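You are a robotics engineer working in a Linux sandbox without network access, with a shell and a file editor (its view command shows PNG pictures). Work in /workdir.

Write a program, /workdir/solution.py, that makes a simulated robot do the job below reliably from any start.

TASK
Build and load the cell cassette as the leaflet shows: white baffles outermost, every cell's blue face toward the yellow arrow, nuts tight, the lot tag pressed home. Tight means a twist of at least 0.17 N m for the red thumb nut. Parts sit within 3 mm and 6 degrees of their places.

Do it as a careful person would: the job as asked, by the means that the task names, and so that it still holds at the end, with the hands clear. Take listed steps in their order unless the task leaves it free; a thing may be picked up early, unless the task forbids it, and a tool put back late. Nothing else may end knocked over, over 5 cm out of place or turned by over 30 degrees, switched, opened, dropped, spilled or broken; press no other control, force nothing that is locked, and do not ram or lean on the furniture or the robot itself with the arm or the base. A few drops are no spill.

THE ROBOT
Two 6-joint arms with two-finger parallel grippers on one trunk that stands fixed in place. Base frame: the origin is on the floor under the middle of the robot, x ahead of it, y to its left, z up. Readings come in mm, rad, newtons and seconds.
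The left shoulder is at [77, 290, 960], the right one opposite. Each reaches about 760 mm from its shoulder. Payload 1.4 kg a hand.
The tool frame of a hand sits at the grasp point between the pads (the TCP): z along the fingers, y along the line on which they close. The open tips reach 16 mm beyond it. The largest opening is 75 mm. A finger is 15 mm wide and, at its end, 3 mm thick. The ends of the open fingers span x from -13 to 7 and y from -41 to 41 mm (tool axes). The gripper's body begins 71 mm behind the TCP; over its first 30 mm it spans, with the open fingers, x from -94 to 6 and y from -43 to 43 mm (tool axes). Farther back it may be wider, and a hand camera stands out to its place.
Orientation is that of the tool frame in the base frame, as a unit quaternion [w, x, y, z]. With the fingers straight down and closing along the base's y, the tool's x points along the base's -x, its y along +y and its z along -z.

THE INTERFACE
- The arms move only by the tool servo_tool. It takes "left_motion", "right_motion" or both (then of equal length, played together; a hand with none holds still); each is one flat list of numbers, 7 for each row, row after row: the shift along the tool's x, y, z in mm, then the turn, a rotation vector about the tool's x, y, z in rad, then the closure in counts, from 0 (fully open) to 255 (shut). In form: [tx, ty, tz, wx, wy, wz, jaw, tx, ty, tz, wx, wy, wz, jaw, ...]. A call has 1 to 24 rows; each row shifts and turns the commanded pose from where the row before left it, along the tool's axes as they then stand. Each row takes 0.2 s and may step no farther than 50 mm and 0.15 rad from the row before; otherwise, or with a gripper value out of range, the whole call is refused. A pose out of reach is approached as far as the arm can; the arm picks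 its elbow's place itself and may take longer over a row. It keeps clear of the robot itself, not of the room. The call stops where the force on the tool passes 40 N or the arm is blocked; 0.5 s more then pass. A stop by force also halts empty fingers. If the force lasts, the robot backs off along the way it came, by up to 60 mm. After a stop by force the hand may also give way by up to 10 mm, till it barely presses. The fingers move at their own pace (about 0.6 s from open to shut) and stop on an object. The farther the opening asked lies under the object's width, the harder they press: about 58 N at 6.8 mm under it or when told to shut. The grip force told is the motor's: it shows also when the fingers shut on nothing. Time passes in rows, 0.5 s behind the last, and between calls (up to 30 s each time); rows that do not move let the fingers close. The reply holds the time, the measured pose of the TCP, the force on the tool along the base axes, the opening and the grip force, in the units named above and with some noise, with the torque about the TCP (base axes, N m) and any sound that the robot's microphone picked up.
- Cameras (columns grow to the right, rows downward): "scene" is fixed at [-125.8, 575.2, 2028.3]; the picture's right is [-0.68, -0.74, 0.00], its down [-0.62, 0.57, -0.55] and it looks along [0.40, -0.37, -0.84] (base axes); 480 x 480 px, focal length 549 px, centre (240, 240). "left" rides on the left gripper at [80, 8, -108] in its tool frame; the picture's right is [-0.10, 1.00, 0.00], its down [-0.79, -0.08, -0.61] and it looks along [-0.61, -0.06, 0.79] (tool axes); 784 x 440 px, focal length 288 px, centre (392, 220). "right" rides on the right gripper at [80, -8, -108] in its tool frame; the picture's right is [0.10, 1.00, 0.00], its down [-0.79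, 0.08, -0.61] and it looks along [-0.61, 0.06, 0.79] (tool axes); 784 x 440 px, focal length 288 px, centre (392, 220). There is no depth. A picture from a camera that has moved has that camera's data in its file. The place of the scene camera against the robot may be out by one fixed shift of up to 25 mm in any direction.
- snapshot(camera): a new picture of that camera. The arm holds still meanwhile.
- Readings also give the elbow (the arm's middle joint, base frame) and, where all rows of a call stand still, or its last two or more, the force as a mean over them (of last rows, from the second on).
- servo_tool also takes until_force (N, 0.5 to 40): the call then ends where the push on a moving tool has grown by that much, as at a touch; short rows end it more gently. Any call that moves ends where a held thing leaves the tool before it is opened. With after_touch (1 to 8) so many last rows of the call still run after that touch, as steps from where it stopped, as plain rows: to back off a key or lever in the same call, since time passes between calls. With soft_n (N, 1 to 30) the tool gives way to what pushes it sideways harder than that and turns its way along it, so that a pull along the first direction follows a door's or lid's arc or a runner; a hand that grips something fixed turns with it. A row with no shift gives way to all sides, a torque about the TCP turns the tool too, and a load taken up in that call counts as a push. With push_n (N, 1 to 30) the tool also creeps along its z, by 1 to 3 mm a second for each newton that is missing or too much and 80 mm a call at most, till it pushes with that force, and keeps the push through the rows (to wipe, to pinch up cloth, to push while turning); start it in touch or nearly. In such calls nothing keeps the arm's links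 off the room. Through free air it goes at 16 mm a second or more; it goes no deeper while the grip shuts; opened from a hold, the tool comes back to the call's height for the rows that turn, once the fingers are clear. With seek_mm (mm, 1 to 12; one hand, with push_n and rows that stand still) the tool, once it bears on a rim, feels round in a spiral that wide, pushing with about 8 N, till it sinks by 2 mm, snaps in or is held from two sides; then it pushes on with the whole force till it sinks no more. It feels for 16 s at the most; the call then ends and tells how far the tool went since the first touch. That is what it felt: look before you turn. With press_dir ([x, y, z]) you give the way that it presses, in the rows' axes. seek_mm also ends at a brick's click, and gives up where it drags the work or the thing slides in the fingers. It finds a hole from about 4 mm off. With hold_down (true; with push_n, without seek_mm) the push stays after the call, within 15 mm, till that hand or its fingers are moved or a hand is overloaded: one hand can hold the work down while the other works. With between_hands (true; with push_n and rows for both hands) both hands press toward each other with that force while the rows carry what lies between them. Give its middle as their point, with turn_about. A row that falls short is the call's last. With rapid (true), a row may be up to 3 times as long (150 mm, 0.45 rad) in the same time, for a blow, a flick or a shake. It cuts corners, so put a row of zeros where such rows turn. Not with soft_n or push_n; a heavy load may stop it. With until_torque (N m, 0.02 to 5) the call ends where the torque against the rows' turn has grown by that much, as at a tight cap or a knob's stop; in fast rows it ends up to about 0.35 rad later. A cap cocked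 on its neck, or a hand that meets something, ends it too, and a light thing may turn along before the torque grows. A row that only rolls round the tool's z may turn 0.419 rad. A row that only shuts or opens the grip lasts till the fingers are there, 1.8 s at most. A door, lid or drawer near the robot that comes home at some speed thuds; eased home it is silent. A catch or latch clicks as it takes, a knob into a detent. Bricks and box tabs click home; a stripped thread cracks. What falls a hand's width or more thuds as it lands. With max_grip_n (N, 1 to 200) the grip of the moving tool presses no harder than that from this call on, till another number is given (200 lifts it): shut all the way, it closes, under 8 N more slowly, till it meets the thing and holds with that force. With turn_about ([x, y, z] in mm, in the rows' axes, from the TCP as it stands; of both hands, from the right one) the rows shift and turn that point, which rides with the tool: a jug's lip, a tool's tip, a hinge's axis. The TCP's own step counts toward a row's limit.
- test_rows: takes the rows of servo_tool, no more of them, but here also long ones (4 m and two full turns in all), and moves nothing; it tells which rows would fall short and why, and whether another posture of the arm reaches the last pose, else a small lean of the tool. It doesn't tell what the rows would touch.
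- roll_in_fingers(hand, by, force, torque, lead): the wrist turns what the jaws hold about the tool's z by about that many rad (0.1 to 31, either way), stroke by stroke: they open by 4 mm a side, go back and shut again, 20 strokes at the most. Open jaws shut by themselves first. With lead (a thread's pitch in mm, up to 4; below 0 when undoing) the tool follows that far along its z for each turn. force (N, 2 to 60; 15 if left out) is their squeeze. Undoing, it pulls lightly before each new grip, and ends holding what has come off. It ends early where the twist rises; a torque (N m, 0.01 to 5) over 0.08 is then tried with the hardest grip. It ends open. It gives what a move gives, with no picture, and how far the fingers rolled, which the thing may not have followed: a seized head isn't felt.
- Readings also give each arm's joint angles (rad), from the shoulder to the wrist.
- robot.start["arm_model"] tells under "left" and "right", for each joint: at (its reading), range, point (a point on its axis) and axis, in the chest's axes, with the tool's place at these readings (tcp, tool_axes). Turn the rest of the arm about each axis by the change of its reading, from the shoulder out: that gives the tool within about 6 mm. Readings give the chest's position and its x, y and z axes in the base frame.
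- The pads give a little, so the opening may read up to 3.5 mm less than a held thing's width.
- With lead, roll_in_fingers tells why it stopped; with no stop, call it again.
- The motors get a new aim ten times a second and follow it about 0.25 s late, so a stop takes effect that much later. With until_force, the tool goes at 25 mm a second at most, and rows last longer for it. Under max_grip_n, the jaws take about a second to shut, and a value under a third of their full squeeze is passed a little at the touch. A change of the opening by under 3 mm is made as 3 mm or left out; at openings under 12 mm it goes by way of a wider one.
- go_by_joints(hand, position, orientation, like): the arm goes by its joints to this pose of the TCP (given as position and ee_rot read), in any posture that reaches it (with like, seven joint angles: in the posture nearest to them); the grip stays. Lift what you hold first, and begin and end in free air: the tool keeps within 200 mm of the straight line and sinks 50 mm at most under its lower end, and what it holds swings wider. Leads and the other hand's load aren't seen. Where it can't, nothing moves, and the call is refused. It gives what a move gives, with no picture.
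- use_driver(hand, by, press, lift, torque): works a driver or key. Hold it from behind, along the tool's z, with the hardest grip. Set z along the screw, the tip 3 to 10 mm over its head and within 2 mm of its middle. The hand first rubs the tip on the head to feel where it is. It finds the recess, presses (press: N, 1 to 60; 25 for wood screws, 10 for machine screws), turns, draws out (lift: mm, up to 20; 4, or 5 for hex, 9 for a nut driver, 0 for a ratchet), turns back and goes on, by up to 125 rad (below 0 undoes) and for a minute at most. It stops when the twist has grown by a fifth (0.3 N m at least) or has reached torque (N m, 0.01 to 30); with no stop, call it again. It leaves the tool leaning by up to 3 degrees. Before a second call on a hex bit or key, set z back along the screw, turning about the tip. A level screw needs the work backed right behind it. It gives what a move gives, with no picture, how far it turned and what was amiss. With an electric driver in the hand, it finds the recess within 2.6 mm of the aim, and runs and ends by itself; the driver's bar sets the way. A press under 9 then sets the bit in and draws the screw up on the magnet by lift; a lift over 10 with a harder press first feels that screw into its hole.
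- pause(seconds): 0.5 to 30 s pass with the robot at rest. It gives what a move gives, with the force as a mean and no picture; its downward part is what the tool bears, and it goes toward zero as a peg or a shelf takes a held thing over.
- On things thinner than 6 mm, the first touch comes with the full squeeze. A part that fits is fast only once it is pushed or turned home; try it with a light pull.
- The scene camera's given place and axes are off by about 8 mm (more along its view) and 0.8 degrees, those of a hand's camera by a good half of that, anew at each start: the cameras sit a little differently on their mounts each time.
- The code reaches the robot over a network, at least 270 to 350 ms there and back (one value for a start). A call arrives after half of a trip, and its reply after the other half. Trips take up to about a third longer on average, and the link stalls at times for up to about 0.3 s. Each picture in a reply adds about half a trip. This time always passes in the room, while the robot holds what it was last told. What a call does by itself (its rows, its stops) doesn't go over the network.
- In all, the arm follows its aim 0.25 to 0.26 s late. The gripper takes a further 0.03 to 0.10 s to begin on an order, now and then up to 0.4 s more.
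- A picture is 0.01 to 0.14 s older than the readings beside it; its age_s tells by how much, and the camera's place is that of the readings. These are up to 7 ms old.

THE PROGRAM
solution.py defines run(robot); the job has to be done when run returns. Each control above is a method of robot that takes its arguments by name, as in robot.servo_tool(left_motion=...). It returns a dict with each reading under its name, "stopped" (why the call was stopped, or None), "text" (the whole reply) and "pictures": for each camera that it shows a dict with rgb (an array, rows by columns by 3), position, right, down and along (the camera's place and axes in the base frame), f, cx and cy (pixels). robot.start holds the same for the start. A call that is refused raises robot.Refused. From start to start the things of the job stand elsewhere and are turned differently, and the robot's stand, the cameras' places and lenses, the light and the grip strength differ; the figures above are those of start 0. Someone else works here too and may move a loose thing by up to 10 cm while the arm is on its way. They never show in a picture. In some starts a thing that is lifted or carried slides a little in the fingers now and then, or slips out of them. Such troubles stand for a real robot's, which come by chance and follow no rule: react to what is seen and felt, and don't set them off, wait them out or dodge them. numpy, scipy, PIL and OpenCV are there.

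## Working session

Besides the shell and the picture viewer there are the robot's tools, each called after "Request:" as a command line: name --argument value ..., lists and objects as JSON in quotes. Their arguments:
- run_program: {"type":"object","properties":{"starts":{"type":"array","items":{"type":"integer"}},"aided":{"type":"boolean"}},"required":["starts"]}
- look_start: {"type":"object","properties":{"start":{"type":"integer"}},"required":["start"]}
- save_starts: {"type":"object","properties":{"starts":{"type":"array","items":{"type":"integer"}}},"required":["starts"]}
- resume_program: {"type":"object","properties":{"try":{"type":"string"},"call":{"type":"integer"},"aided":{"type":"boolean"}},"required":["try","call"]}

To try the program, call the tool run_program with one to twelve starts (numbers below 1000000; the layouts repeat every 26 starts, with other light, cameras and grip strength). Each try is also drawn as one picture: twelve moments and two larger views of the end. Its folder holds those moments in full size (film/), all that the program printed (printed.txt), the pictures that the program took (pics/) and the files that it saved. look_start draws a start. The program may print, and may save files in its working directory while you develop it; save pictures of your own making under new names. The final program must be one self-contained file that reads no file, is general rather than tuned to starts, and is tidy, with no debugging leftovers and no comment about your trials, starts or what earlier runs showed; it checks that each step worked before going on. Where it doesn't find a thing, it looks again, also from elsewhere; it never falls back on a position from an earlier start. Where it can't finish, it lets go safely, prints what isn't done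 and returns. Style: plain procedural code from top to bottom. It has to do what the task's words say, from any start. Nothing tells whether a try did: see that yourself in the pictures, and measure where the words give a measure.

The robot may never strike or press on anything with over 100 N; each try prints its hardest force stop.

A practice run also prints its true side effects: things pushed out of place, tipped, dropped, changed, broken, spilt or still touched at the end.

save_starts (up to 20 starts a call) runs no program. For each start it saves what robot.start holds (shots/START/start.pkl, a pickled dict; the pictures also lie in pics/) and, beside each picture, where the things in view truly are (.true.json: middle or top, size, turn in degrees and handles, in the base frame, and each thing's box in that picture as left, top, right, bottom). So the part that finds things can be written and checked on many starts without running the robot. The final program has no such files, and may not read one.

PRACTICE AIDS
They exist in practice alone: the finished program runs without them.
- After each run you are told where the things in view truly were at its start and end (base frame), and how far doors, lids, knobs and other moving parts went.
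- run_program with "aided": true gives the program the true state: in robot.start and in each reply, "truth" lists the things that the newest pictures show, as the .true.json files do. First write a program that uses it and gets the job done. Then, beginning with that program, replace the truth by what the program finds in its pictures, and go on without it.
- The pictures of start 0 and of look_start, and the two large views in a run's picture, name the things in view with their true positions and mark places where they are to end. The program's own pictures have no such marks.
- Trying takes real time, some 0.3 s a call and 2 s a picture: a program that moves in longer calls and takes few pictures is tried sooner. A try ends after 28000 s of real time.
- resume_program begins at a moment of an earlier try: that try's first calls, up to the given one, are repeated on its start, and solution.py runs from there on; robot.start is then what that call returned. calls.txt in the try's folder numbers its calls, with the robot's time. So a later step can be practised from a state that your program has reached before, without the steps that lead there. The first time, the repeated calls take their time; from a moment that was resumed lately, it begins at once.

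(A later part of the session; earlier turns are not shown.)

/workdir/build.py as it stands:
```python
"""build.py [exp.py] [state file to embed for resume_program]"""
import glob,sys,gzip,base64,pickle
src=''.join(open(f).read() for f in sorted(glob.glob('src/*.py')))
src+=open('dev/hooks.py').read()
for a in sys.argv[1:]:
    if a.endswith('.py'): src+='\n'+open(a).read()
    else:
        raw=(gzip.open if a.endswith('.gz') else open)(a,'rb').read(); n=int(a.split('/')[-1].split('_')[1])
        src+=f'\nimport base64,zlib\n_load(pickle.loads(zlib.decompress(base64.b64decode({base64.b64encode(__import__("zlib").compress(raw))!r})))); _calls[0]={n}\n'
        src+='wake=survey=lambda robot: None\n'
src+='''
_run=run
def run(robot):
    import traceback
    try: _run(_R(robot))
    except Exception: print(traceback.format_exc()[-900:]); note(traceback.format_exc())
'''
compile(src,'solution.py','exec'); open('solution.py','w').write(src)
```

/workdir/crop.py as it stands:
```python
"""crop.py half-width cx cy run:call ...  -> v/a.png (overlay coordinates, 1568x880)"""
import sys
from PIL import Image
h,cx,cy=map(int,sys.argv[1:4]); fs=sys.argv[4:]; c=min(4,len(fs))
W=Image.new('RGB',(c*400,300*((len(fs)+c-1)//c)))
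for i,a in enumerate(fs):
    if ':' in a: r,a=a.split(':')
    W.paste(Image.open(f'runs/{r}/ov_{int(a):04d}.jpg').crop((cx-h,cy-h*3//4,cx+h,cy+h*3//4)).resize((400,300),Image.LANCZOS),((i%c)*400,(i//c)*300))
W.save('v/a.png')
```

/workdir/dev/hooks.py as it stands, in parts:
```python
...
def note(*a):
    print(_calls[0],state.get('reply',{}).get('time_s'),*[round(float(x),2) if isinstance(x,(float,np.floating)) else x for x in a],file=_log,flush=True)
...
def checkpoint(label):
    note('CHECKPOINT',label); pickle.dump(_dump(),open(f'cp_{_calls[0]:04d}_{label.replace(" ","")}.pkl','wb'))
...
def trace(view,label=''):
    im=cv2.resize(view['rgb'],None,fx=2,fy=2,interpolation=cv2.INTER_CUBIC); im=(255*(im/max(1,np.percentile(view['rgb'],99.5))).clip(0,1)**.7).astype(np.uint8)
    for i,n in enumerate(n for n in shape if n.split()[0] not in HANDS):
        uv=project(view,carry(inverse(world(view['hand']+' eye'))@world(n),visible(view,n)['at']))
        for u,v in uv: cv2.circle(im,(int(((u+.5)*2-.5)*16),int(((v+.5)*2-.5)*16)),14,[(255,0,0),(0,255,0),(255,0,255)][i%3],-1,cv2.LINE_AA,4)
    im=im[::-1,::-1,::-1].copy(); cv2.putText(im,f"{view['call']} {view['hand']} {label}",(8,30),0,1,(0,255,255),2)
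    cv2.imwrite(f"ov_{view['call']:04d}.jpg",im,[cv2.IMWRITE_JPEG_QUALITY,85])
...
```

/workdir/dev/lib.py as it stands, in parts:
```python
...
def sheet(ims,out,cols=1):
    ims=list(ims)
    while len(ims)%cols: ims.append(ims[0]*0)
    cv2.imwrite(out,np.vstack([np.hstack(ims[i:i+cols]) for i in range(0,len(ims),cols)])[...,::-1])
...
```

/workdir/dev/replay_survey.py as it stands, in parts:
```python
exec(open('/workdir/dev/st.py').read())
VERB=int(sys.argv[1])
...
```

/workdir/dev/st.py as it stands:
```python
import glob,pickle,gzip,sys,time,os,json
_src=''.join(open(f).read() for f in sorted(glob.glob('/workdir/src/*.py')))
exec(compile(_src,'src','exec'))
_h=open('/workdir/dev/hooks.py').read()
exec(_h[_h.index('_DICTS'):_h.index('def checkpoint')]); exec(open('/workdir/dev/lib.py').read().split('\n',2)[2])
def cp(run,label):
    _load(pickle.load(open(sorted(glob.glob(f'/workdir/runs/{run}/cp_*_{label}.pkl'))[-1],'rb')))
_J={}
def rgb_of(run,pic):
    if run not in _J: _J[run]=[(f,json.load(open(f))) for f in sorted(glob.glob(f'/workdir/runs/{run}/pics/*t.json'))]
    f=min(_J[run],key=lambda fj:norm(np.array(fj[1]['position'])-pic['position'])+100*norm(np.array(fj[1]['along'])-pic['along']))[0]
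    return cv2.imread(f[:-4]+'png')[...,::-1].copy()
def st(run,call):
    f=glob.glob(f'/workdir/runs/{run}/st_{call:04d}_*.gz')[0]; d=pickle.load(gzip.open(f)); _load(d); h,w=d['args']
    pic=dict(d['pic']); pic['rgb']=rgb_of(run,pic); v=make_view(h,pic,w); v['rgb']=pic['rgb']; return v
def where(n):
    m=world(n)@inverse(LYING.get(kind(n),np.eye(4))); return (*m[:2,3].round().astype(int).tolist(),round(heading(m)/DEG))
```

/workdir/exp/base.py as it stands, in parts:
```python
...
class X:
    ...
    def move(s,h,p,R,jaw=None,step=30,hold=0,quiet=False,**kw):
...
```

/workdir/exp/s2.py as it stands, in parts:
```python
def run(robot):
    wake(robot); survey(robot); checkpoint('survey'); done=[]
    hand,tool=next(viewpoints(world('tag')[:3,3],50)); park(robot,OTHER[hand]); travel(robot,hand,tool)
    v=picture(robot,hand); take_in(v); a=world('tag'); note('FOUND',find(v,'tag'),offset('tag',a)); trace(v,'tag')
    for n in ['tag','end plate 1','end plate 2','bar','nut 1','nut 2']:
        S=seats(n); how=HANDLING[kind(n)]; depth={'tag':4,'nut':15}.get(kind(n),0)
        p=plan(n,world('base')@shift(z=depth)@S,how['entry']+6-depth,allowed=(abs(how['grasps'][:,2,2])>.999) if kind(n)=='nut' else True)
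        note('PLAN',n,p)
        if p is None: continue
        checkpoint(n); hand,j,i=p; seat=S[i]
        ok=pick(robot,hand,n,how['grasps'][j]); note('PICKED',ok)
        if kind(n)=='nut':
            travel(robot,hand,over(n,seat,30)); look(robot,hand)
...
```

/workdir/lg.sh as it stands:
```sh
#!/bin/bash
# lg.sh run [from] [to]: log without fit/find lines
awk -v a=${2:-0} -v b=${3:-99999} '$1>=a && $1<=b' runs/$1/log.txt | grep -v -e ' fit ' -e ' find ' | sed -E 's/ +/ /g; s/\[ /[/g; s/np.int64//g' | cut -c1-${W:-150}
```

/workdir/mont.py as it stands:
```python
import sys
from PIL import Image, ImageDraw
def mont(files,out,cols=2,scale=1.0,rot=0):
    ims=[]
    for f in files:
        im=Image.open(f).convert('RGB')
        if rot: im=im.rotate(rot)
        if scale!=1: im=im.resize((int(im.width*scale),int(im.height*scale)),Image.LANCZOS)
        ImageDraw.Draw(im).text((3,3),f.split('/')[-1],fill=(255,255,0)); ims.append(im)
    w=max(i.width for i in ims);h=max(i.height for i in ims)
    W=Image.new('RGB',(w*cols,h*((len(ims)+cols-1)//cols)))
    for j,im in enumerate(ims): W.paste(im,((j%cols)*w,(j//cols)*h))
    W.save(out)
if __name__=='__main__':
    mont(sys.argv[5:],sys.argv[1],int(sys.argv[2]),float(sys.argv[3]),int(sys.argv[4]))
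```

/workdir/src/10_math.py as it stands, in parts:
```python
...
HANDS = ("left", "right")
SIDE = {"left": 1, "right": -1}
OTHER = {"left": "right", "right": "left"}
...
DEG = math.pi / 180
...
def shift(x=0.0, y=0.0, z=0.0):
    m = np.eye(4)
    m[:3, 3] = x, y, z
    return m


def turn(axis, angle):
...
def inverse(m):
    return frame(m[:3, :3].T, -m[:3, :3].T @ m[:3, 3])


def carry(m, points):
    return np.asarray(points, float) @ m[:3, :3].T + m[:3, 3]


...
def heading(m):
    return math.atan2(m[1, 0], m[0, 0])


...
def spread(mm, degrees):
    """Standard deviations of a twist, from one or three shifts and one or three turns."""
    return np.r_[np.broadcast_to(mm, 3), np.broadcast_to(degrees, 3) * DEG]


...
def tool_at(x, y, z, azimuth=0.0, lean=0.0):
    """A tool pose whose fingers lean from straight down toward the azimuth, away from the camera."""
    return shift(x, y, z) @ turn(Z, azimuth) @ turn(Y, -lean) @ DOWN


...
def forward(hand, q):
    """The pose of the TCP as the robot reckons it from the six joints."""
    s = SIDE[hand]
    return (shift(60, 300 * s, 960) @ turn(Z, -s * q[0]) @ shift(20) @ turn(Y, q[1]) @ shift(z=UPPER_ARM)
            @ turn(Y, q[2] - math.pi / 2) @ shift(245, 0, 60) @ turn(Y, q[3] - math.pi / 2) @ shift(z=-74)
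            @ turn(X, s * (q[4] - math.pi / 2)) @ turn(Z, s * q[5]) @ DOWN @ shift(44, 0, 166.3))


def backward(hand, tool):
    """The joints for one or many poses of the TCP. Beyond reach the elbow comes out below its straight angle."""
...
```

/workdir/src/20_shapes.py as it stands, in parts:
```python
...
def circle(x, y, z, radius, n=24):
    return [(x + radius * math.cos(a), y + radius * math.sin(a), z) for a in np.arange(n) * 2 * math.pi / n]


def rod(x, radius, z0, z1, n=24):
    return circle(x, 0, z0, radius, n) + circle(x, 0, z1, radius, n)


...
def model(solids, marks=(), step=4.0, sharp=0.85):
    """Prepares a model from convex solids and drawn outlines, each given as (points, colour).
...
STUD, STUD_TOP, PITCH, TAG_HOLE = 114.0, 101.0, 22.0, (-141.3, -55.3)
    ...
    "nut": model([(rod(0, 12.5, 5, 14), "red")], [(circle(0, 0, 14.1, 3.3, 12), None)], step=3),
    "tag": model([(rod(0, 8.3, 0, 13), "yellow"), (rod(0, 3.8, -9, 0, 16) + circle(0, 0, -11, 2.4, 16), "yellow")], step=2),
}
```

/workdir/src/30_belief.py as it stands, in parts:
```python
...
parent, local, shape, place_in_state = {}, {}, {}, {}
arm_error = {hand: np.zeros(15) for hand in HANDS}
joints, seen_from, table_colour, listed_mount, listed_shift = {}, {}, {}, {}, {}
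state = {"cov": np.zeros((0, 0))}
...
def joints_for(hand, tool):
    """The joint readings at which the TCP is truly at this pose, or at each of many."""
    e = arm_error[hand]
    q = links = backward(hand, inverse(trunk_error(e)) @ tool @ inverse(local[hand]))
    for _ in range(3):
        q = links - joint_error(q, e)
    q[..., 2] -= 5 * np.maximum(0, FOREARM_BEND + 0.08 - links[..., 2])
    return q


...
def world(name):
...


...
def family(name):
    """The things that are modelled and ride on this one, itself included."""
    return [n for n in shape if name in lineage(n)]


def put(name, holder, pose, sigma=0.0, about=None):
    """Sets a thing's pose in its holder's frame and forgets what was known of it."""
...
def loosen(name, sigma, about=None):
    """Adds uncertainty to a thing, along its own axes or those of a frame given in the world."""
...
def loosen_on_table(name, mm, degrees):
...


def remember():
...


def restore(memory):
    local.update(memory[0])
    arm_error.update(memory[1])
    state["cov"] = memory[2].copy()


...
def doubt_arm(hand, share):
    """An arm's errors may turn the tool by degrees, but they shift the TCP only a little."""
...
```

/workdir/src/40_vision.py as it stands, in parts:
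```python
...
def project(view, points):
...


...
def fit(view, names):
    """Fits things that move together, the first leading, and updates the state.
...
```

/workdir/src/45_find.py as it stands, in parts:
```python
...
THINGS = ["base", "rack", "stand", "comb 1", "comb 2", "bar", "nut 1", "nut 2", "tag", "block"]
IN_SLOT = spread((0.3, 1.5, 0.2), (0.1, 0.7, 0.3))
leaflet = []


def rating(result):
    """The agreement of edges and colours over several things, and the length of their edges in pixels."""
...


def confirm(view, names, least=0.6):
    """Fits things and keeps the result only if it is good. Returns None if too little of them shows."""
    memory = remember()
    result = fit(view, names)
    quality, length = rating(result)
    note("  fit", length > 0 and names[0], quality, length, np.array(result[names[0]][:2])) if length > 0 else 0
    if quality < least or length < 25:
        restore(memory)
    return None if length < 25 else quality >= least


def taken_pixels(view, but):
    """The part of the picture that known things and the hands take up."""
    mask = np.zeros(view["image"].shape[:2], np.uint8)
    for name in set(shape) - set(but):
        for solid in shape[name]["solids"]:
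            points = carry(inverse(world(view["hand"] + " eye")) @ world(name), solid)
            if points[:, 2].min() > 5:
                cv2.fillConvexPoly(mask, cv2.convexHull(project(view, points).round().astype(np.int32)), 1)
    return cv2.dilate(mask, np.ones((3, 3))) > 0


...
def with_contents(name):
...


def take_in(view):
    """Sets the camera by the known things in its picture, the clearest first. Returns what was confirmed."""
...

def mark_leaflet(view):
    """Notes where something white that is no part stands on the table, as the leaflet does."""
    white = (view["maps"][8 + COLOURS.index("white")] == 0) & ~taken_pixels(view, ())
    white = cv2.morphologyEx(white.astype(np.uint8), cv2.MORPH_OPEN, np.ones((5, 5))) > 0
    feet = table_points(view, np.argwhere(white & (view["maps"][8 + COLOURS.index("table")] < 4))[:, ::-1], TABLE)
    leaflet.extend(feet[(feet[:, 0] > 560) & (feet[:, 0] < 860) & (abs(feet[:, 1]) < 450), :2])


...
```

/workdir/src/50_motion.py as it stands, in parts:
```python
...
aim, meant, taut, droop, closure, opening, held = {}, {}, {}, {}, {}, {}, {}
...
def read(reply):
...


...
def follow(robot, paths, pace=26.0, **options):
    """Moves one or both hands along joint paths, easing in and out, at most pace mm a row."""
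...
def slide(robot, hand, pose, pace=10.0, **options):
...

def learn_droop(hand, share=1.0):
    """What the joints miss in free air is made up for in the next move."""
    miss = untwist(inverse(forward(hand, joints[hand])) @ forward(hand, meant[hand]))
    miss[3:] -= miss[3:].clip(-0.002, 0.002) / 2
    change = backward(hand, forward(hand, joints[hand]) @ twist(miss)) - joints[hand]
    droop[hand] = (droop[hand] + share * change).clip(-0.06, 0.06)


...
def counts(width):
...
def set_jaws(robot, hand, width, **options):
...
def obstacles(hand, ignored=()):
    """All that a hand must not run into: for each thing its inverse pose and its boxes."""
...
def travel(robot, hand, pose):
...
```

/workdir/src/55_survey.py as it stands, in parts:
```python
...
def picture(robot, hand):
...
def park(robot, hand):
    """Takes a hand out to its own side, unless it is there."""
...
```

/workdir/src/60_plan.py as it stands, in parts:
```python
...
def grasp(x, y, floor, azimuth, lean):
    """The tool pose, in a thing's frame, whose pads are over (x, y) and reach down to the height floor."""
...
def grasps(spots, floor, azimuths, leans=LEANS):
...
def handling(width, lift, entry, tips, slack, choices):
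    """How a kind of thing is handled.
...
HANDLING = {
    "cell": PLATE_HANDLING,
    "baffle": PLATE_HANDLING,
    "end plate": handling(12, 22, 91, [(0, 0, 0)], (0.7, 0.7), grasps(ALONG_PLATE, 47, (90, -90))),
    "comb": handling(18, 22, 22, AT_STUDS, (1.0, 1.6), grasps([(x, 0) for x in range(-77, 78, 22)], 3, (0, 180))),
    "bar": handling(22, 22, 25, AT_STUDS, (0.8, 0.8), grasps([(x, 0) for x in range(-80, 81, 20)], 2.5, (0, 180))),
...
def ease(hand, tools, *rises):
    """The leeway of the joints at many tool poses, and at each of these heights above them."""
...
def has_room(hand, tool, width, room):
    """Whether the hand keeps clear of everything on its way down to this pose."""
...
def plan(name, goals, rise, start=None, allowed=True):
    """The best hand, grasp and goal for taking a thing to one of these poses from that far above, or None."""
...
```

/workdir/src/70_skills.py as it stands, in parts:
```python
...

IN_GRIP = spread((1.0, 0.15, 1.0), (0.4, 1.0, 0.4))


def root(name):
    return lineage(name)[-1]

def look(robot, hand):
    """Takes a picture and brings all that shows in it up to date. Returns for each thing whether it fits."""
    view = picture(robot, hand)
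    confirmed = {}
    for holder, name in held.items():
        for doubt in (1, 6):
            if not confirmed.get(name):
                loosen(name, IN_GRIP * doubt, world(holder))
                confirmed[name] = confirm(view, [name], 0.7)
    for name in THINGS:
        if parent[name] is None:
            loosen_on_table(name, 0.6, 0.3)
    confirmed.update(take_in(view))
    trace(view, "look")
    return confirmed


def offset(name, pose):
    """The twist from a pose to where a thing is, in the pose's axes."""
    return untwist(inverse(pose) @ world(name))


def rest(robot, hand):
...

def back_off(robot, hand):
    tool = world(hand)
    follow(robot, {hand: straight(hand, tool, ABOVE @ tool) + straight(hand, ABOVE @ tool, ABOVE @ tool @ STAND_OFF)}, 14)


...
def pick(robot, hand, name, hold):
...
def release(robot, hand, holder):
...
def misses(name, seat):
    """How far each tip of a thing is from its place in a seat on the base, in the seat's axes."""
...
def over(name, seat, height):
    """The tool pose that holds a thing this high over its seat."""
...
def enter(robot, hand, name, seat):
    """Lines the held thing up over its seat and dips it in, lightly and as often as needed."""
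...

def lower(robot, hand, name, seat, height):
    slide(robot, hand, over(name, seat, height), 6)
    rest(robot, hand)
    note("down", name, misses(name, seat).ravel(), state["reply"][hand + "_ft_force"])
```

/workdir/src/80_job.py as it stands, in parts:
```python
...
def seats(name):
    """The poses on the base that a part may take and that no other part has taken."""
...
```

View /workdir/v/a.png

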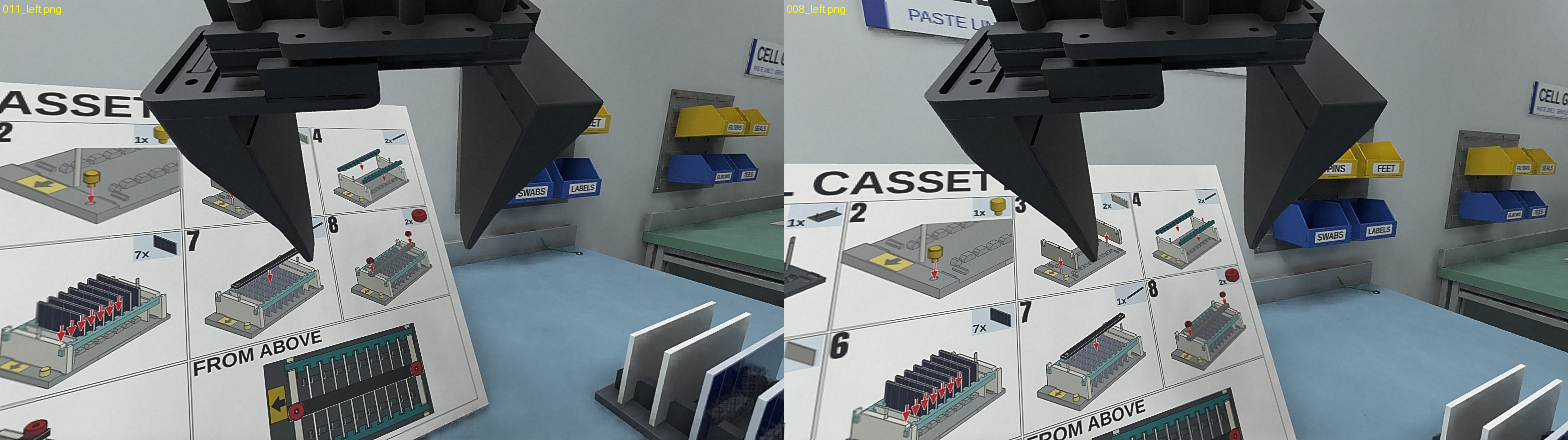

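```bash
cd /workdir && python - <<'E'
s=open('src/45_find.py').read()
a=s.index('def confirm('); b=s.index('def taken_pixels(')
s=s[:a]+'''def unsettle(name, hand, doubt):
    """Allows for a thing having moved in the ways that are open to it."""
    if parent[name] is None:
        loosen_on_table(name, 3 * doubt, 1.5 * doubt)
        loosen(hand, spread(2, 0.4) * min(doubt, 3))
    elif parent[name] in HANDS:
        loosen(name, IN_GRIP * 2 * doubt, world(parent[name]))
    else:
        loosen(name, spread(1.2, 1.0) * doubt)


def confirm(view, name):
    """Fits a thing with what it holds, looking farther off while the fit is poor, and keeps a good result.

    Returns whether the thing is there, or None if too little of it shows.
    """
    start, needed, best = remember(), 0.72, None
    for doubt in (0, 1, 4):
        unsettle(name, view["hand"], doubt)
        quality, length = rating(fit(view, with_contents(name)))
        note("  fit", name, doubt, quality, length) if length else 0
        if quality > needed and length > 25:
            needed, best = quality + 0.04, remember()
        restore(start)
        if length <= 25 and not doubt:
            return None
        if needed > 0.9:
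            break
    restore(best or start)
    return bool(best)


'''+s[b:]
a=s.index('    for _ in range(3):\n        confirmed'); b=s.index('def mark_leaflet(')
s=s[:a]+'''    return {name: confirm(view, name) for name in roots}


'''+s[b:]
s=s.replace('''leaflet = []
''','''IN_GRIP = spread((1.0, 0.15, 1.0), (0.4, 1.0, 0.4))
leaflet = []
''')
open('src/45_find.py','w').write(s)
s=open('src/30_belief.py').read()
s=s.replace('''    arm_error.update(memory[1])
''','''    arm_error.update(memory[1])
''')
open('src/30_belief.py','w').write(s)
s=open('src/70_skills.py').read()
s=s.replace('''IN_GRIP = spread((1.0, 0.15, 1.0), (0.4, 1.0, 0.4))


''','''
''')
a=s.index('def look('); b=s.index('def offset(')
s=s[:a]+'''def look(robot, hand, *parts):
    """Takes a picture and brings all that shows in it up to date, these parts with special care.

    Returns for each thing whether it fits.
    """
    view = picture(robot, hand)
    confirmed = {}
    for holder, name in held.items():
        loosen(name, IN_GRIP * 0.5, world(holder))
        confirmed[name] = confirm(view, name)
    for name in THINGS:
        if parent[name] is None:
            loosen_on_table(name, 0.6, 0.3)
    confirmed.update(take_in(view))
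    confirmed.update({name: confirm(view, name) for name in parts if name not in confirmed})
    trace(view, "look")
    return confirmed


'''+s[b:]
s=s.replace('''    back_off(robot, hand)
    return look(robot, hand)''','''    back_off(robot, hand)
    return look(robot, hand, name)''')
open('src/70_skills.py','w').write(s)
s=open('exp/s2.py').read()
a=s.index('    hand,tool=next'); b=s.index("    for n in [")
s=s[:a]+'''    at=world('tag')[:3,3]; doubt_arm('left',.3); read(state['reply'])
    travel(robot,'left',tool_at(*at+(-25,0,12),0,50*DEG)); look(robot,'left','tag'); look(robot,'left','tag'); note('SIDE',misses('tag',shift(*TAG_HOLE,16))); slide(robot,'left',shift(z=50)@world('left'))
'''+s[b:].replace("'tag','end","'end",1)
open('exp/s2.py','w').write(s)
E
python build.py exp/s2.py runs/021_start0/st_0110_left.gz
```

```text
(no output)
```

Request:
resume_program --try "021_start0" --call 110

```text
start 0: the program ran to its end; ended at 818 s after 168 calls; force stops 0; side effects: none; picture: runs/022_start0/film.png
truly, at the start (base frame, mm): cassette base middle [483.0, 70.0, 790.0], turned -96.0 degrees; end plate middle [465.0, 427.0, 781.0], turned -92.0 degrees; side comb middle [423.0, 285.0, 747.0], turned 8.0 degrees; end plate middle [463.0, 373.0, 781.0], turned -92.0 degrees; side comb middle [532.0, 502.0, 747.0], turned -168.0 degrees; baffle plate middle [587.0, -232.0, 780.0], turned -89.0 degrees; half-cut solar cell middle [433.0, -236.0, 780.0], turned -89.0 degrees; half-cut solar cell middle [455.0, -235.0, 780.0], turned -89.0 degrees; half-cut solar cell middle [477.0, -235.0, 780.0], turned -89.0 degrees; half-cut solar cell middle [499.0, -234.0, 780.0], turned -89.0 degrees; half-cut solar cell middle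 [521.0, -234.0, 780.0], turned -89.0 degrees; half-cut solar cell middle [543.0, -233.0, 780.0], turned -89.0 degrees; half-cut solar cell middle [565.0, -233.0, 780.0], turned -89.0 degrees; baffle plate middle [609.0, -232.0, 780.0], turned -89.0 degrees; locking bar middle [285.0, -7.0, 745.0], turned -87.0 degrees; red thumb nut middle [323.0, -318.0, 747.0], turned -87.0 degrees
truly, at the end (base frame, mm): cassette base middle [478.0, 70.0, 790.0], turned -98.0 degrees; end plate middle [492.0, 170.0, 783.0], turned -98.0 degrees; end plate middle [462.0, -56.0, 783.0], turned -97.0 degrees; side comb middle [530.0, 555.0, 747.0], turned -166.0 degrees; baffle plate middle [587.0, -232.0, 780.0], turned -89.0 degrees; half-cut solar cell middle [433.0, -236.0, 780.0], turned -89.0 degrees; half-cut solar cell middle [455.0, -235.0, 780.0], turned -89.0 degrees; half-cut solar cell middle [477.0, -235.0, 780.0], turned -89.0 degrees; half-cut solar cell middle [499.0, -234.0, 780.0], turned -89.0 degrees; half-cut solar cell middle [521.0, -234.0, 780.0], turned -89.0 degrees; half-cut solar cell middle [543.0, -233.0, 780.0], turned -89.0 degrees; half-cut solar cell middle [565.0, -233.0, 780.0], turned -89.0 degrees; baffle plate middle [609.0, -232.0, 780.0], turned -89.0 degrees; locking bar middle [477.0, 57.0, 821.0], turned -98.0 degrees; red thumb nut middle [323.0, -318.0, 747.0], turned -87.0 degrees; red thumb nut middle [461.0, -56.0, 834.0], turned -44.0 degrees
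['end plate 1', 'end plate 2', 'bar', 'nut 1']
```

```bash
cd /workdir && W=230 ./lg.sh 022_start0 | sed 's/stops so far: 1//' | grep -v -e 'TEXT [a-z_]* $' -e arrive -e CHECK
```

```text
113 222.9 SIDE [[0.3 -0.54 1.37]]
114 229.9 PLAN end plate 1 ('left', (64), (0))
122 247.1 at grasp end plate 1 [4.92 -2.21 10.01 0.81 1.36 -0.07]
123 248.6 shut 11.8 [5.53 -1.22 10.61 0.81 1.36 -0.19]
125 250.2 in hand [-4.11 -0. -11.93 -0.02 -0.65 0.37]
125 250.2 PICKED True
131 266.6 hover end plate 1 [4.36 0.9 93.74] [0.26 -0.23 -0.38]
133 270.5 hover end plate 1 [-0.36 -0.31 94.21] [0.05 0.06 -0.2 ]
135 275.1 peck end plate 1 [-0.57 -0.77 81.88] [-1.5, -0.9, -0.3]
136 275.1 seen end plate 1 [-0.51 -0.47 81.75]
136 275.1 ENTERED True
138 281.7 down end plate 1 [0.98 -1.09 0.7 ] [0.6, 0.0, 3.0]
141 285.5 SEATED end plate 1 [-0.18 -0.27 0.71 -0.35 -0.21 -0.08]
141 285.5 PLAN end plate 2 ('left', (66), (0))
149 302.5 at grasp end plate 2 [7.64 -1.33 6.12 0.44 1.5 -0.07]
150 304.0 shut 11.8 [8.12 -0.95 6.38 0.33 1.35 -0.03]
152 305.7 in hand [-6.67 0.08 -8.28 -0.05 -0.83 0.33]
152 305.7 PICKED True
159 322.3 hover end plate 2 [1.75 -0.4 93.82] [-0.05 -0.47 -0.26]
163 331.2 hover end plate 2 [1.77 -1.38 93.28] [-0.23 -0.31 -0.37]
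167 339.8 hover end plate 2 [0.74 -0.72 91.68] [-0.37 -0.31 -0.3 ]
171 348.5 hover end plate 2 [1.81 -0.41 94.33] [-0.31 -0.53 -0.18]
175 357.3 hover end plate 2 [2.23 -0.02 96.07] [-0.18 -0.7 -0.3 ]
179 365.9 hover end plate 2 [1.33 -2.04 90.19] [-0.5 -0.1 -0.24]
183 374.5 hover end plate 2 [-0. -1.26 91.6 ] [-0.67 -0.13 -0.16]
185 378.7 peck end plate 2 [4.35 2.13 90.08] [-0.7, -0.1, 1.9]
186 378.7 seen end plate 2 [4.6 2.75 91.62]
191 388.9 hover end plate 2 [0.71 -1.88 92.61] [-0.43 -0.48 -0.23]
195 397.4 hover end plate 2 [1.18 -0.38 94.98] [-0.08 -0.44 -0.13]
197 401.9 peck end plate 2 [0.65 -1.26 85.11] [0.6, 0.0, -0.2]
198 401.9 seen end plate 2 [0.55 -0.5 86.25]
198 401.9 ENTERED True
200 408.5 down end plate 2 [0.45 -2.33 0.12] [1.0, 1.5, 1.8]
203 412.2 SEATED end plate 2 [1.58 -1.83 0.88 -0.11 -1.45 0.34]
203 412.2 PLAN bar ('left', (84), (0))
211 431.4 at grasp bar [-1.07 -1.69 0.42 -0.23 0.01 0.06]
212 432.9 shut 21.1 [-1.07 -2.54 0.52 -0.23 0.02 0.14]
214 434.9 in hand [0.74 0.02 -0.3 -0.06 0.01 -0.13]
214 434.9 PICKED True
220 449.0 hover bar [1.62 -0.11 30.81 1.62 -0.44 30.89] [0.09 -0.02 -0.08]
222 452.6 hover bar [0.08 0.27 28.54 0.08 0.06 28.68] [0. -0.03 -0.05]
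224 457.0 peck bar [-0.05 -0.61 14.38 -0.05 -0.51 14.27] [0.2, -0.6, 0.1]
225 457.0 seen bar [-0.4 -0.71 14.29 -0.4 -0.97 13.84]
225 457.0 ENTERED True
227 461.3 down bar [0.04 0.31 8.85 0.04 -0.2 8.62] [0.9, -1.3, 7.5]
230 465.0 SEATED bar [0.71 -0.62 9.25 0.04 0.5 -0.13]
230 465.0 PLAN nut 1 ('right', (3), (39))
239 488.5 at grasp nut 1 [0.3 1.33 -0.44 -0.32 0.03 -0.19]
240 490.2 shut 23.9 [0.55 2. 0.56 -0.32 0.03 -0.19]
242 492.4 in hand [-0.09 -0.06 0.18 0.02 0.5 0. ]
242 492.4 PICKED True
249 510.2 hover [[0.86 -1.81 17.95]]
254 521.3 hover [[0.61 1.91 17.26]]
259 532.4 hover [[-0.7 1.02 19.64]]
264 544.1 hover [[-1.08 0.3 19.95]]
267 549.0 on [[-1.17 -0.17 11.07]]
268 549.0 TEXT roll_in_fingers  | fingers rolled: 4.171 | strokes: 4 | stopped: the twist at the wrist rose to the torque asked for
268 581.0 rolled [8.69 1.94 17.25 1.8 2.54 0.1 ] 37.2 the twist at the wrist rose to the torque asked for
270 581.0 TEXT roll_in_fingers  | fingers rolled: 8.325 | strokes: 7
270 661.6 rolled [10.33 2.52 15.67 -3.07 0.43 -0.07] 75.0 None
272 661.6 TEXT roll_in_fingers  | fingers rolled: 6.283 | strokes: 7
272 729.6 rolled [6.04 3.41 25.59 -3.04 0.68 -0.07] 38.8 None
274 729.6 TEXT roll_in_fingers  | fingers rolled: 10.297 | strokes: 6
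274 813.0 rolled [15.56 5.59 17.55 -3.09 0.29 -0.08] 74.8 None
278 817.3 SEATED nut 1 [3.91 0.24 6.18 -5.09 -2.17 168.5 ]
278 817.3 PLAN nut 2 None
```

```bash
cd /workdir && ./lg.sh 022_start0 114 192| grep arrive | head -14;  python crop.py 260 784 500 022_start0:113 214 222 225 230 249 267 278; python mont.py v/m.png 4 0.5 180 $(ls runs/022_start0/pics/*_right.png | tail -5 | head -4)
```

```text
118 239.6 arrive left [-5.29 1.26 -11.39 -4.15 -25.55 -3.04]
119 242.1 arrive left [-6.18 1.2 -10.73 -14.33 -31.56 -1.76]
128 261.7 arrive left [1.78 0.31 0.21 -4.44 5.65 6.76]
129 264.2 arrive left [1.53 0.27 -0.17 -0.58 3.64 4.26]
130 266.6 arrive left [0.59 0.55 0.32 -5.35 1.55 -1.11]
132 270.5 arrive left [-0.15 -0.2 0.14 1.63 2.81 -3.37]
145 295.8 arrive left [-5.39 1.82 -5.58 -2.93 -29.61 7.45]
146 298.3 arrive left [-6.89 1.07 -5.82 -4.48 -27.57 3.87]
156 317.4 arrive left [-1.09 3.6 0.72 -9.61 -0.82 4.71]
157 319.8 arrive left [-0.28 1.41 0.52 -7.89 -5.56 4.65]
158 322.3 arrive left [-0.79 1.78 -0.14 -7.12 -3.15 -0.04]
160 326.1 arrive left [1.11 1.55 2.54 -11.12 -2.59 1.19]
161 328.7 arrive left [-1.06 1.21 -0.44 -8.47 -8.85 2.9 ]
162 331.2 arrive left [-1.93 1.22 -0.25 -3.65 -6.87 -2.84]
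```

View /workdir/v/a.png

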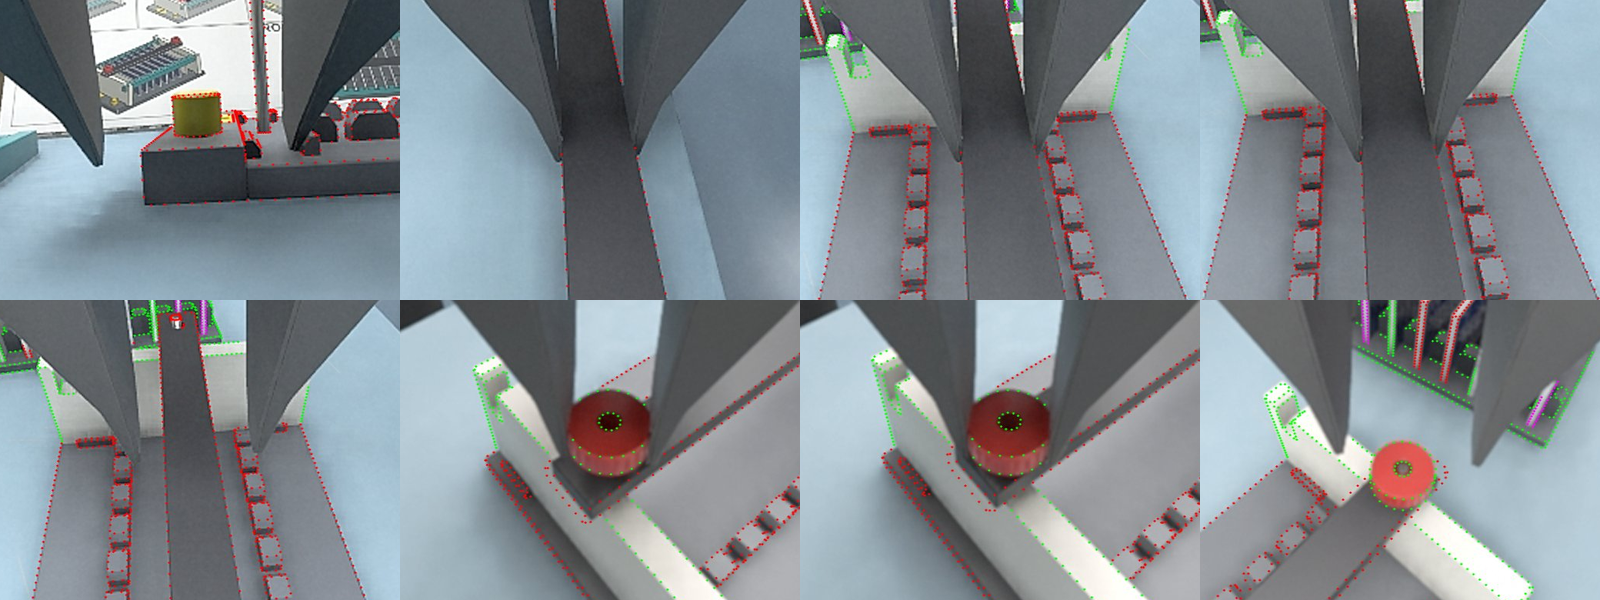

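View /workdir/v/m.png

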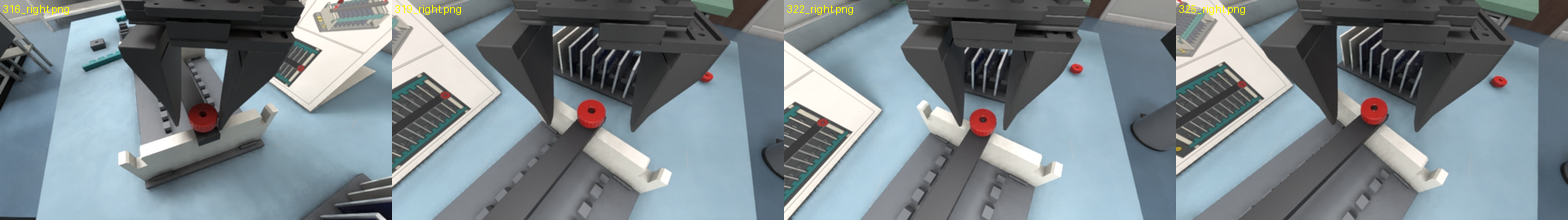

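```bash
cd /workdir && ./lg.sh 022_start0 243 264| grep arrive | head -12; cat > /tmp/p.py <<'E'
exec(open('/workdir/dev/st.py').read())
for c in (230,232,236,242,244,249):
  try:
    v=st('022_start0',c)
  except IndexError: continue
  take_in(v); loosen('bar',spread((.3,.3,8),(.3,2,.1)))
  for _ in range(2): r=fit(v,['bar'])
  print(c,np.array(r['bar']),misses('bar',seats('bar')[0]).ravel())
for c in (267,269,271,273,275,278):
    v=st('022_start0',c); put('bar','base',seats('bar')[0],spread(.4,.2)); put('nut 1','base',shift(114,0,91),spread((.3,.3,6),.5)); loosen('right',spread(3,1))
    for _ in range(2): confirm(v,'base'); r=fit(v,['nut 1'])
    print(c,np.array(r['nut 1']),local['nut 1'][:3,3]-(114,0,86),offset('right',world('base')@shift(114,0,86))[:3],joints['right'])
E
python /tmp/p.py
```

```text
245 502.7 arrive right [-0.3 1.32 0.52 -3.95 -8.39 0.38]
246 505.2 arrive right [-1.4 0.4 -0.8 -2.14 -0.08 -0.57]
247 507.7 arrive right [0.42 -0.14 -0.92 0.31 0.69 -2.35]
248 510.2 arrive right [0.62 0.94 -0.01 4.91 0.77 0.39]
250 513.9 arrive right [-0.58 0.55 -0.32 -1.04 -1.7 3.77]
251 516.4 arrive right [-0.49 0.35 1.3 0.7 -2.64 2.01]
252 518.8 arrive right [0.05 -0.82 -1.74 0.43 1.77 -2.53]
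253 521.3 arrive right [0.77 -1.72 -2.43 6.7 1.01 -0.66]
255 525.0 arrive right [0.15 1.94 2.77 -10.08 0.55 0.84]
256 527.5 arrive right [-0.1 1.1 2.42 -5.5 0.6 1.74]
257 530.0 arrive right [-0.01 -0.78 -0.31 -0.32 -2.08 -2.67]
258 532.4 arrive right [-0.37 -0.45 0.2 2.48 -1.02 -0.88]
230 [  0.97   1.   582.12] [ 0.12 -0.24 11.64  0.1  -0.78  9.08]
242 [0. 0. 0.] [ 0.72 -0.34 10.24  0.71 -0.87  8.27]
244 [  0.91   1.   849.02] [ 0.61 -0.26 12.4   0.59 -1.24  9.31]
249 [  0.85   0.95 844.13] [ 0.79 -0.18 10.56  0.77 -1.53  8.43]
267 [  0.77   1.   207.24] [ 0.37  0.25 10.24] [-0.01 -0.28 27.09] [ 0.59  0.83  1.14  1.14  1.46 -1.63]
269 [  0.88   0.95 310.4 ] [ 0.32 -0.69  5.22] [-3.54 -3.03 16.91] [ 0.56  1.17  0.54  1.43  1.46 -0.43]
271 [  0.91   1.   296.6 ] [-0.29 -0.64  4.16] [-1.64 -1.37 16.34] [0.43 0.88 1.12 1.16 1.48 1.62]
273 [  0.93   1.   289.76] [ 0.01 -0.56  3.05] [ 1.14  0.33 25.71] [0.42 0.82 1.18 1.14 1.48 1.78]
275 [  0.95   1.   286.04] [-0.29 -0.67  1.98] [-5.47 -6.2  18.64] [0.44 0.87 1.12 1.16 1.47 1.54]
278 [  0.89   1.   205.25] [ 0.16 -0.67  0.63] [-5.58 -5.7  64.9 ] [0.44 0.86 0.95 1.35 1.47 1.55]
```

```bash
cd /workdir && cat > /tmp/p.py <<'E'
exec(open('/workdir/dev/st.py').read())
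ims=[]
def zoom(v,name,p,r=40,z=5):
    u,w=project(v,carry(inverse(world(v['hand']+' eye'))@world(name),[p]))[0].astype(int)
    im=np.pad(v['rgb'],((r,r),(r,r),(0,0)))
    return cv2.resize((255*(im[w:w+2*r,u:u+2*r]/255.)**.7).astype(np.uint8)[::-1,::-1],None,fx=z,fy=z,interpolation=cv2.INTER_CUBIC)
v=st('022_start0',113); take_in(v); ims.append(zoom(v,'base',(-114,0,88))); ims.append(zoom(v,'tag',(0,0,5)))
loosen('tag',spread((.2,.2,2),.2))
for h in (13,14,14.5,15):
    shape['tag']=model([(rod(0, 8.3, 0, h), "yellow"), (rod(0, 3.8, -8, 0, 16) + circle(0, 0, -10.5, 2.4, 16), "yellow")], step=2); m=remember(); fit(v,['tag']); print(h,fit(v,['tag']),misses('tag',shift(*TAG_HOLE,16))); restore(m)
v=st('022_start0',244); take_in(v); ims.append(zoom(v,'base',(114,0,88)))
v=st('022_start0',214); take_in(v); ims.append(zoom(v,'base',(114,0,88)))
sheet(ims,'v/a.png',4)
E
python /tmp/p.py
```

```text
13 {'tag': (np.float64(0.9174516268615532), np.float64(1.0), np.float64(142.59956073160686))} [[ 0.3  -0.62  1.21]]
14 {'tag': (np.float64(0.9082171598849071), np.float64(1.0), np.float64(114.26549321622788))} [[ 0.32 -0.58  0.24]]
14.5 {'tag': (np.float64(0.9095946960076031), np.float64(1.0), np.float64(116.14854439931027))} [[ 0.28 -0.55 -0.23]]
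15 {'tag': (np.float64(0.9112286345713851), np.float64(1.0), np.float64(111.12322491445168))} [[ 0.27 -0.52 -0.65]]
```

View /workdir/v/a.png

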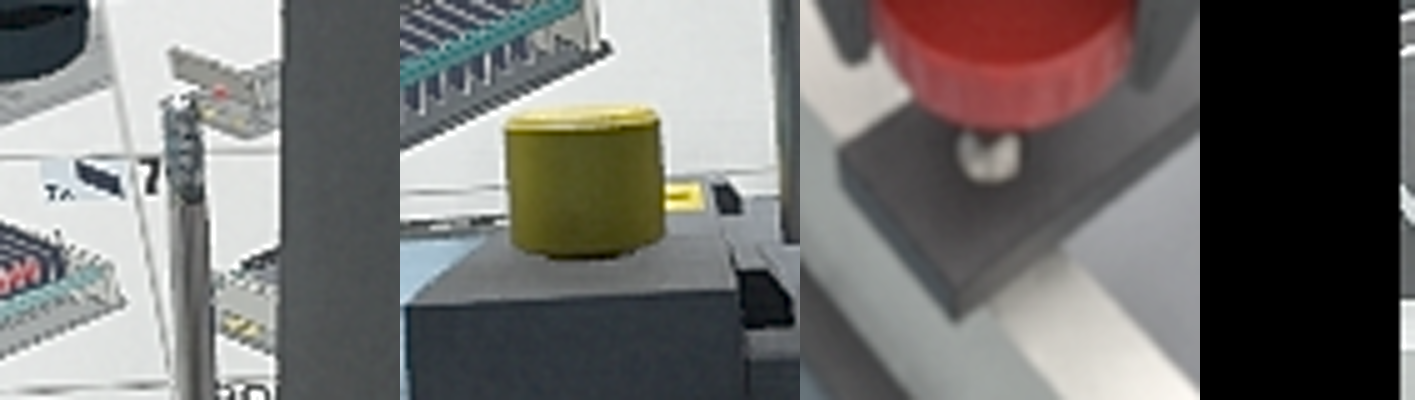

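```bash
cd /workdir && python - <<'E'
s=open('src/20_shapes.py').read()
s=s.replace('''(rod(0, 8.3, 0, 13), "yellow"), (rod(0, 3.8, -9, 0, 16) + circle(0, 0, -11, 2.4, 16), "yellow")''','''(rod(0, 8.3, 0, 13), "yellow"), (rod(0, 3.8, -9, 0, 16) + circle(0, 0, -11.5, 2.4, 16), "yellow")''')
open('src/20_shapes.py','w').write(s)
s=open('src/50_motion.py').read()
s=s.replace('''    """What the joints miss in free air is made up for in the next move."""''','''    """What the joints miss in free air is made up for in the next move. A large miss is put down to the aim."""''')
s=s.replace('''    droop[hand] = (droop[hand] + share * change).clip(-0.06, 0.06)
''','''    wanted = droop[hand] + share * change
    droop[hand] = wanted.clip(-0.025, 0.025)
    aim[hand] = forward(hand, backward(hand, aim[hand]) + droop[hand] - wanted)
''')
open('src/50_motion.py','w').write(s)
s=open('src/70_skills.py').read()
a=s.index('def lower(')
s=s[:a]+'''def lower(robot, hand, name, seat, depth):
    """Lets the held thing down to this height over its seat, jiggling it under a light push where it catches."""
    for attempt in range(6):
        slide(robot, hand, over(name, seat, depth - 3), 6)
        rest(robot, hand)
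        look(robot, hand)
        height = misses(name, seat)[:, 2]
        note("down", name, misses(name, seat).ravel(), state["reply"][hand + "_ft_force"])
        if height.max() < depth + 2:
            return True
        t = np.linspace(0, 2 * math.pi, 60)
        sway = np.c_[np.sin(2 * t), np.sin(3 * t), np.sin(5 * t) / 200] * (3 + attempt)
        poses = [seat @ shift(x, y) @ turn(Z, yaw) for x, y, yaw in sway]
        follow(robot, {hand: [joints_for(hand, over(name, pose, height.mean() - 4)) for pose in poses]}, 5)
        note("jiggled", name, misses(name, seat).ravel(), state["reply"][hand + "_ft_force"])
    return False


def best_stroke(nut):
    """The hand and its grasps, in clockwise order, that turn a nut at this pose the farthest."""
    how, best = HANDLING["nut"], (-np.inf, None, None)
    for hand, lean in itertools.product(HANDS, (0, 10, 20, 30, 38)):
        facing = math.atan2(nut[1, 3] - 300 * SIDE[hand], nut[0, 3] - 60) - heading(nut)
        holds = np.array([grasp(0, 0, 3, facing / DEG + azimuth, lean) for azimuth in range(100, -101, -5)])
        free = ease(hand, nut @ holds, 15) > 0.06
        room = obstacles(hand, family(OTHER[hand]) + ["nut 1", "nut 2"])
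        free &= [ok and has_room(hand, nut @ hold, how["jaws"], room) for ok, hold in zip(free, holds)]
        for run in np.split(np.arange(len(free)), np.flatnonzero(~free)):
            run = run[free[run]]
            run = run[max(0, len(run) - 29) // 2:][:29]
            if len(run) > 10 and len(run) - lean / 2 > best[0]:
                best = len(run) - lean / 2, hand, holds[run]
    return best[1:]
'''
open('src/70_skills.py','w').write(s)
E
cat > exp/s3.py <<'E'
def screw(robot,n,seat,forces):
    hand,holds=best_stroke(world('base')@seat); note('STROKE',hand,len(holds),math.degrees(math.acos(-holds[0][2,2])))
    park(robot,OTHER[hand]); closure[hand]=counts(39)
    P=lambda dz: world('base')@shift(z=misses(n,seat)[0,2]+dz)@seat@holds
    travel(robot,hand,shift(z=25)@P(0)[0]); look(robot,hand,n); slide(robot,hand,P(0)[0],7)
    for k,F in enumerate(forces):
        look(robot,hand,n); m0=offset(hand,P(0)[0])[:3]
        set_jaws(robot,hand,0,max_grip_n=F); w=opening[hand]; g=state['reply'][hand+'_gripper_force']
        follow(robot,{hand:list(joints_for(hand,P(-2)))},40)
        r=state['reply']; note('stroke',k,F,g,w,'z',misses(n,seat)[0,2],m0,offset(hand,P(0)[-1])[:3],'F',r[hand+'_ft_force'],'M',r[hand+'_moment'][2],'j7',(meant[hand]-joints[hand])[5]*1000)
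        set_jaws(robot,hand,39); follow(robot,{hand:list(joints_for(hand,P(0)[::-1]))},40); learn_droop(hand,.5); loosen(n,spread((.1,.1,.5),.1))
    back_off(robot,hand); set_jaws(robot,hand,39,max_grip_n=200); look(robot,hand,n); note('NUT',misses(n,seat))
def run(robot):
    hand='left'; n='bar'; seat=seats(n)[0]
    note('LOWER',lower(robot,hand,n,seat,0)); release(robot,hand,'base'); note('SEATED',misses(n,seat).ravel())
    HANDLING['nut']=handling(25, 22, 15, [(0, 0, 0)], (0.7, 0.7), grasps([(0, 0)], 3, range(0, 360, 15)))
    for n in ('nut 1','nut 2'):
        S=seats(n); how=HANDLING['nut']; p=plan(n,world('base')@shift(z=6)@S,15); note('PLAN',p); checkpoint(n)
        hand,j,i=p; seat=S[i]; note('PICKED',pick(robot,hand,n,how['grasps'][j]),math.degrees(math.acos(-how['grasps'][j][2,2])))
        note('ENTER',enter(robot,hand,n,seat)); note('LOWER',lower(robot,hand,n,seat,5.5)); release(robot,hand,'base'); note('ON',misses(n,seat)); checkpoint('on')
        screw(robot,n,seat,[9]*18+[12,15,20])
E
python build.py exp/s3.py runs/022_start0/st_0225_left.gz
```

```text
(no output)
```

Request:
resume_program --try "022_start0" --call 225

```text
start 0: the program ran to its end; ended at 1596 s after 415 calls; force stops 0; side effects: cs bar on the floor; picture: runs/023_start0/film.png
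truly, at the start (base frame, mm): cassette base middle [483.0, 70.0, 790.0], turned -96.0 degrees; end plate middle [465.0, 427.0, 781.0], turned -92.0 degrees; side comb middle [423.0, 285.0, 747.0], turned 8.0 degrees; end plate middle [463.0, 373.0, 781.0], turned -92.0 degrees; side comb middle [532.0, 502.0, 747.0], turned -168.0 degrees; baffle plate middle [587.0, -232.0, 780.0], turned -89.0 degrees; half-cut solar cell middle [433.0, -236.0, 780.0], turned -89.0 degrees; half-cut solar cell middle [455.0, -235.0, 780.0], turned -89.0 degrees; half-cut solar cell middle [477.0, -235.0, 780.0], turned -89.0 degrees; half-cut solar cell middle [499.0, -234.0, 780.0], turned -89.0 degrees; half-cut solar cell middle [521.0, -234.0, 780.0], turned -89.0 degrees; half-cut solar cell middle [543.0, -233.0, 780.0], turned -89.0 degrees; half-cut solar cell middle [565.0, -233.0, 780.0], turned -89.0 degrees; baffle plate middle [609.0, -232.0, 780.0], turned -89.0 degrees; locking bar middle [285.0, -7.0, 745.0], turned -87.0 degrees; red thumb nut middle [323.0, -318.0, 747.0], turned -87.0 degrees
truly, at the end (base frame, mm): cassette base middle [482.0, 70.0, 790.0], turned -96.0 degrees; end plate middle [493.0, 171.0, 783.0], turned -96.0 degrees; side comb middle [423.0, 285.0, 747.0], turned 8.0 degrees; end plate middle [469.0, -56.0, 783.0], turned -96.0 degrees; side comb middle [530.0, 555.0, 747.0], turned -166.0 degrees; baffle plate middle [587.0, -232.0, 780.0], turned -89.0 degrees; half-cut solar cell middle [433.0, -236.0, 780.0], turned -89.0 degrees; half-cut solar cell middle [455.0, -235.0, 780.0], turned -89.0 degrees; half-cut solar cell middle [477.0, -235.0, 780.0], turned -89.0 degrees; half-cut solar cell middle [499.0, -234.0, 780.0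], turned -89.0 degrees; half-cut solar cell middle [521.0, -234.0, 780.0], turned -89.0 degrees; half-cut solar cell middle [543.0, -233.0, 780.0], turned -89.0 degrees; half-cut solar cell middle [565.0, -233.0, 780.0], turned -89.0 degrees; baffle plate middle [609.0, -232.0, 780.0], turned -89.0 degrees; locking bar middle [355.0, 198.0, 5.0], turned -66.0 degrees; red thumb nut middle [432.0, 266.0, 753.0], turned -37.0 degrees
```

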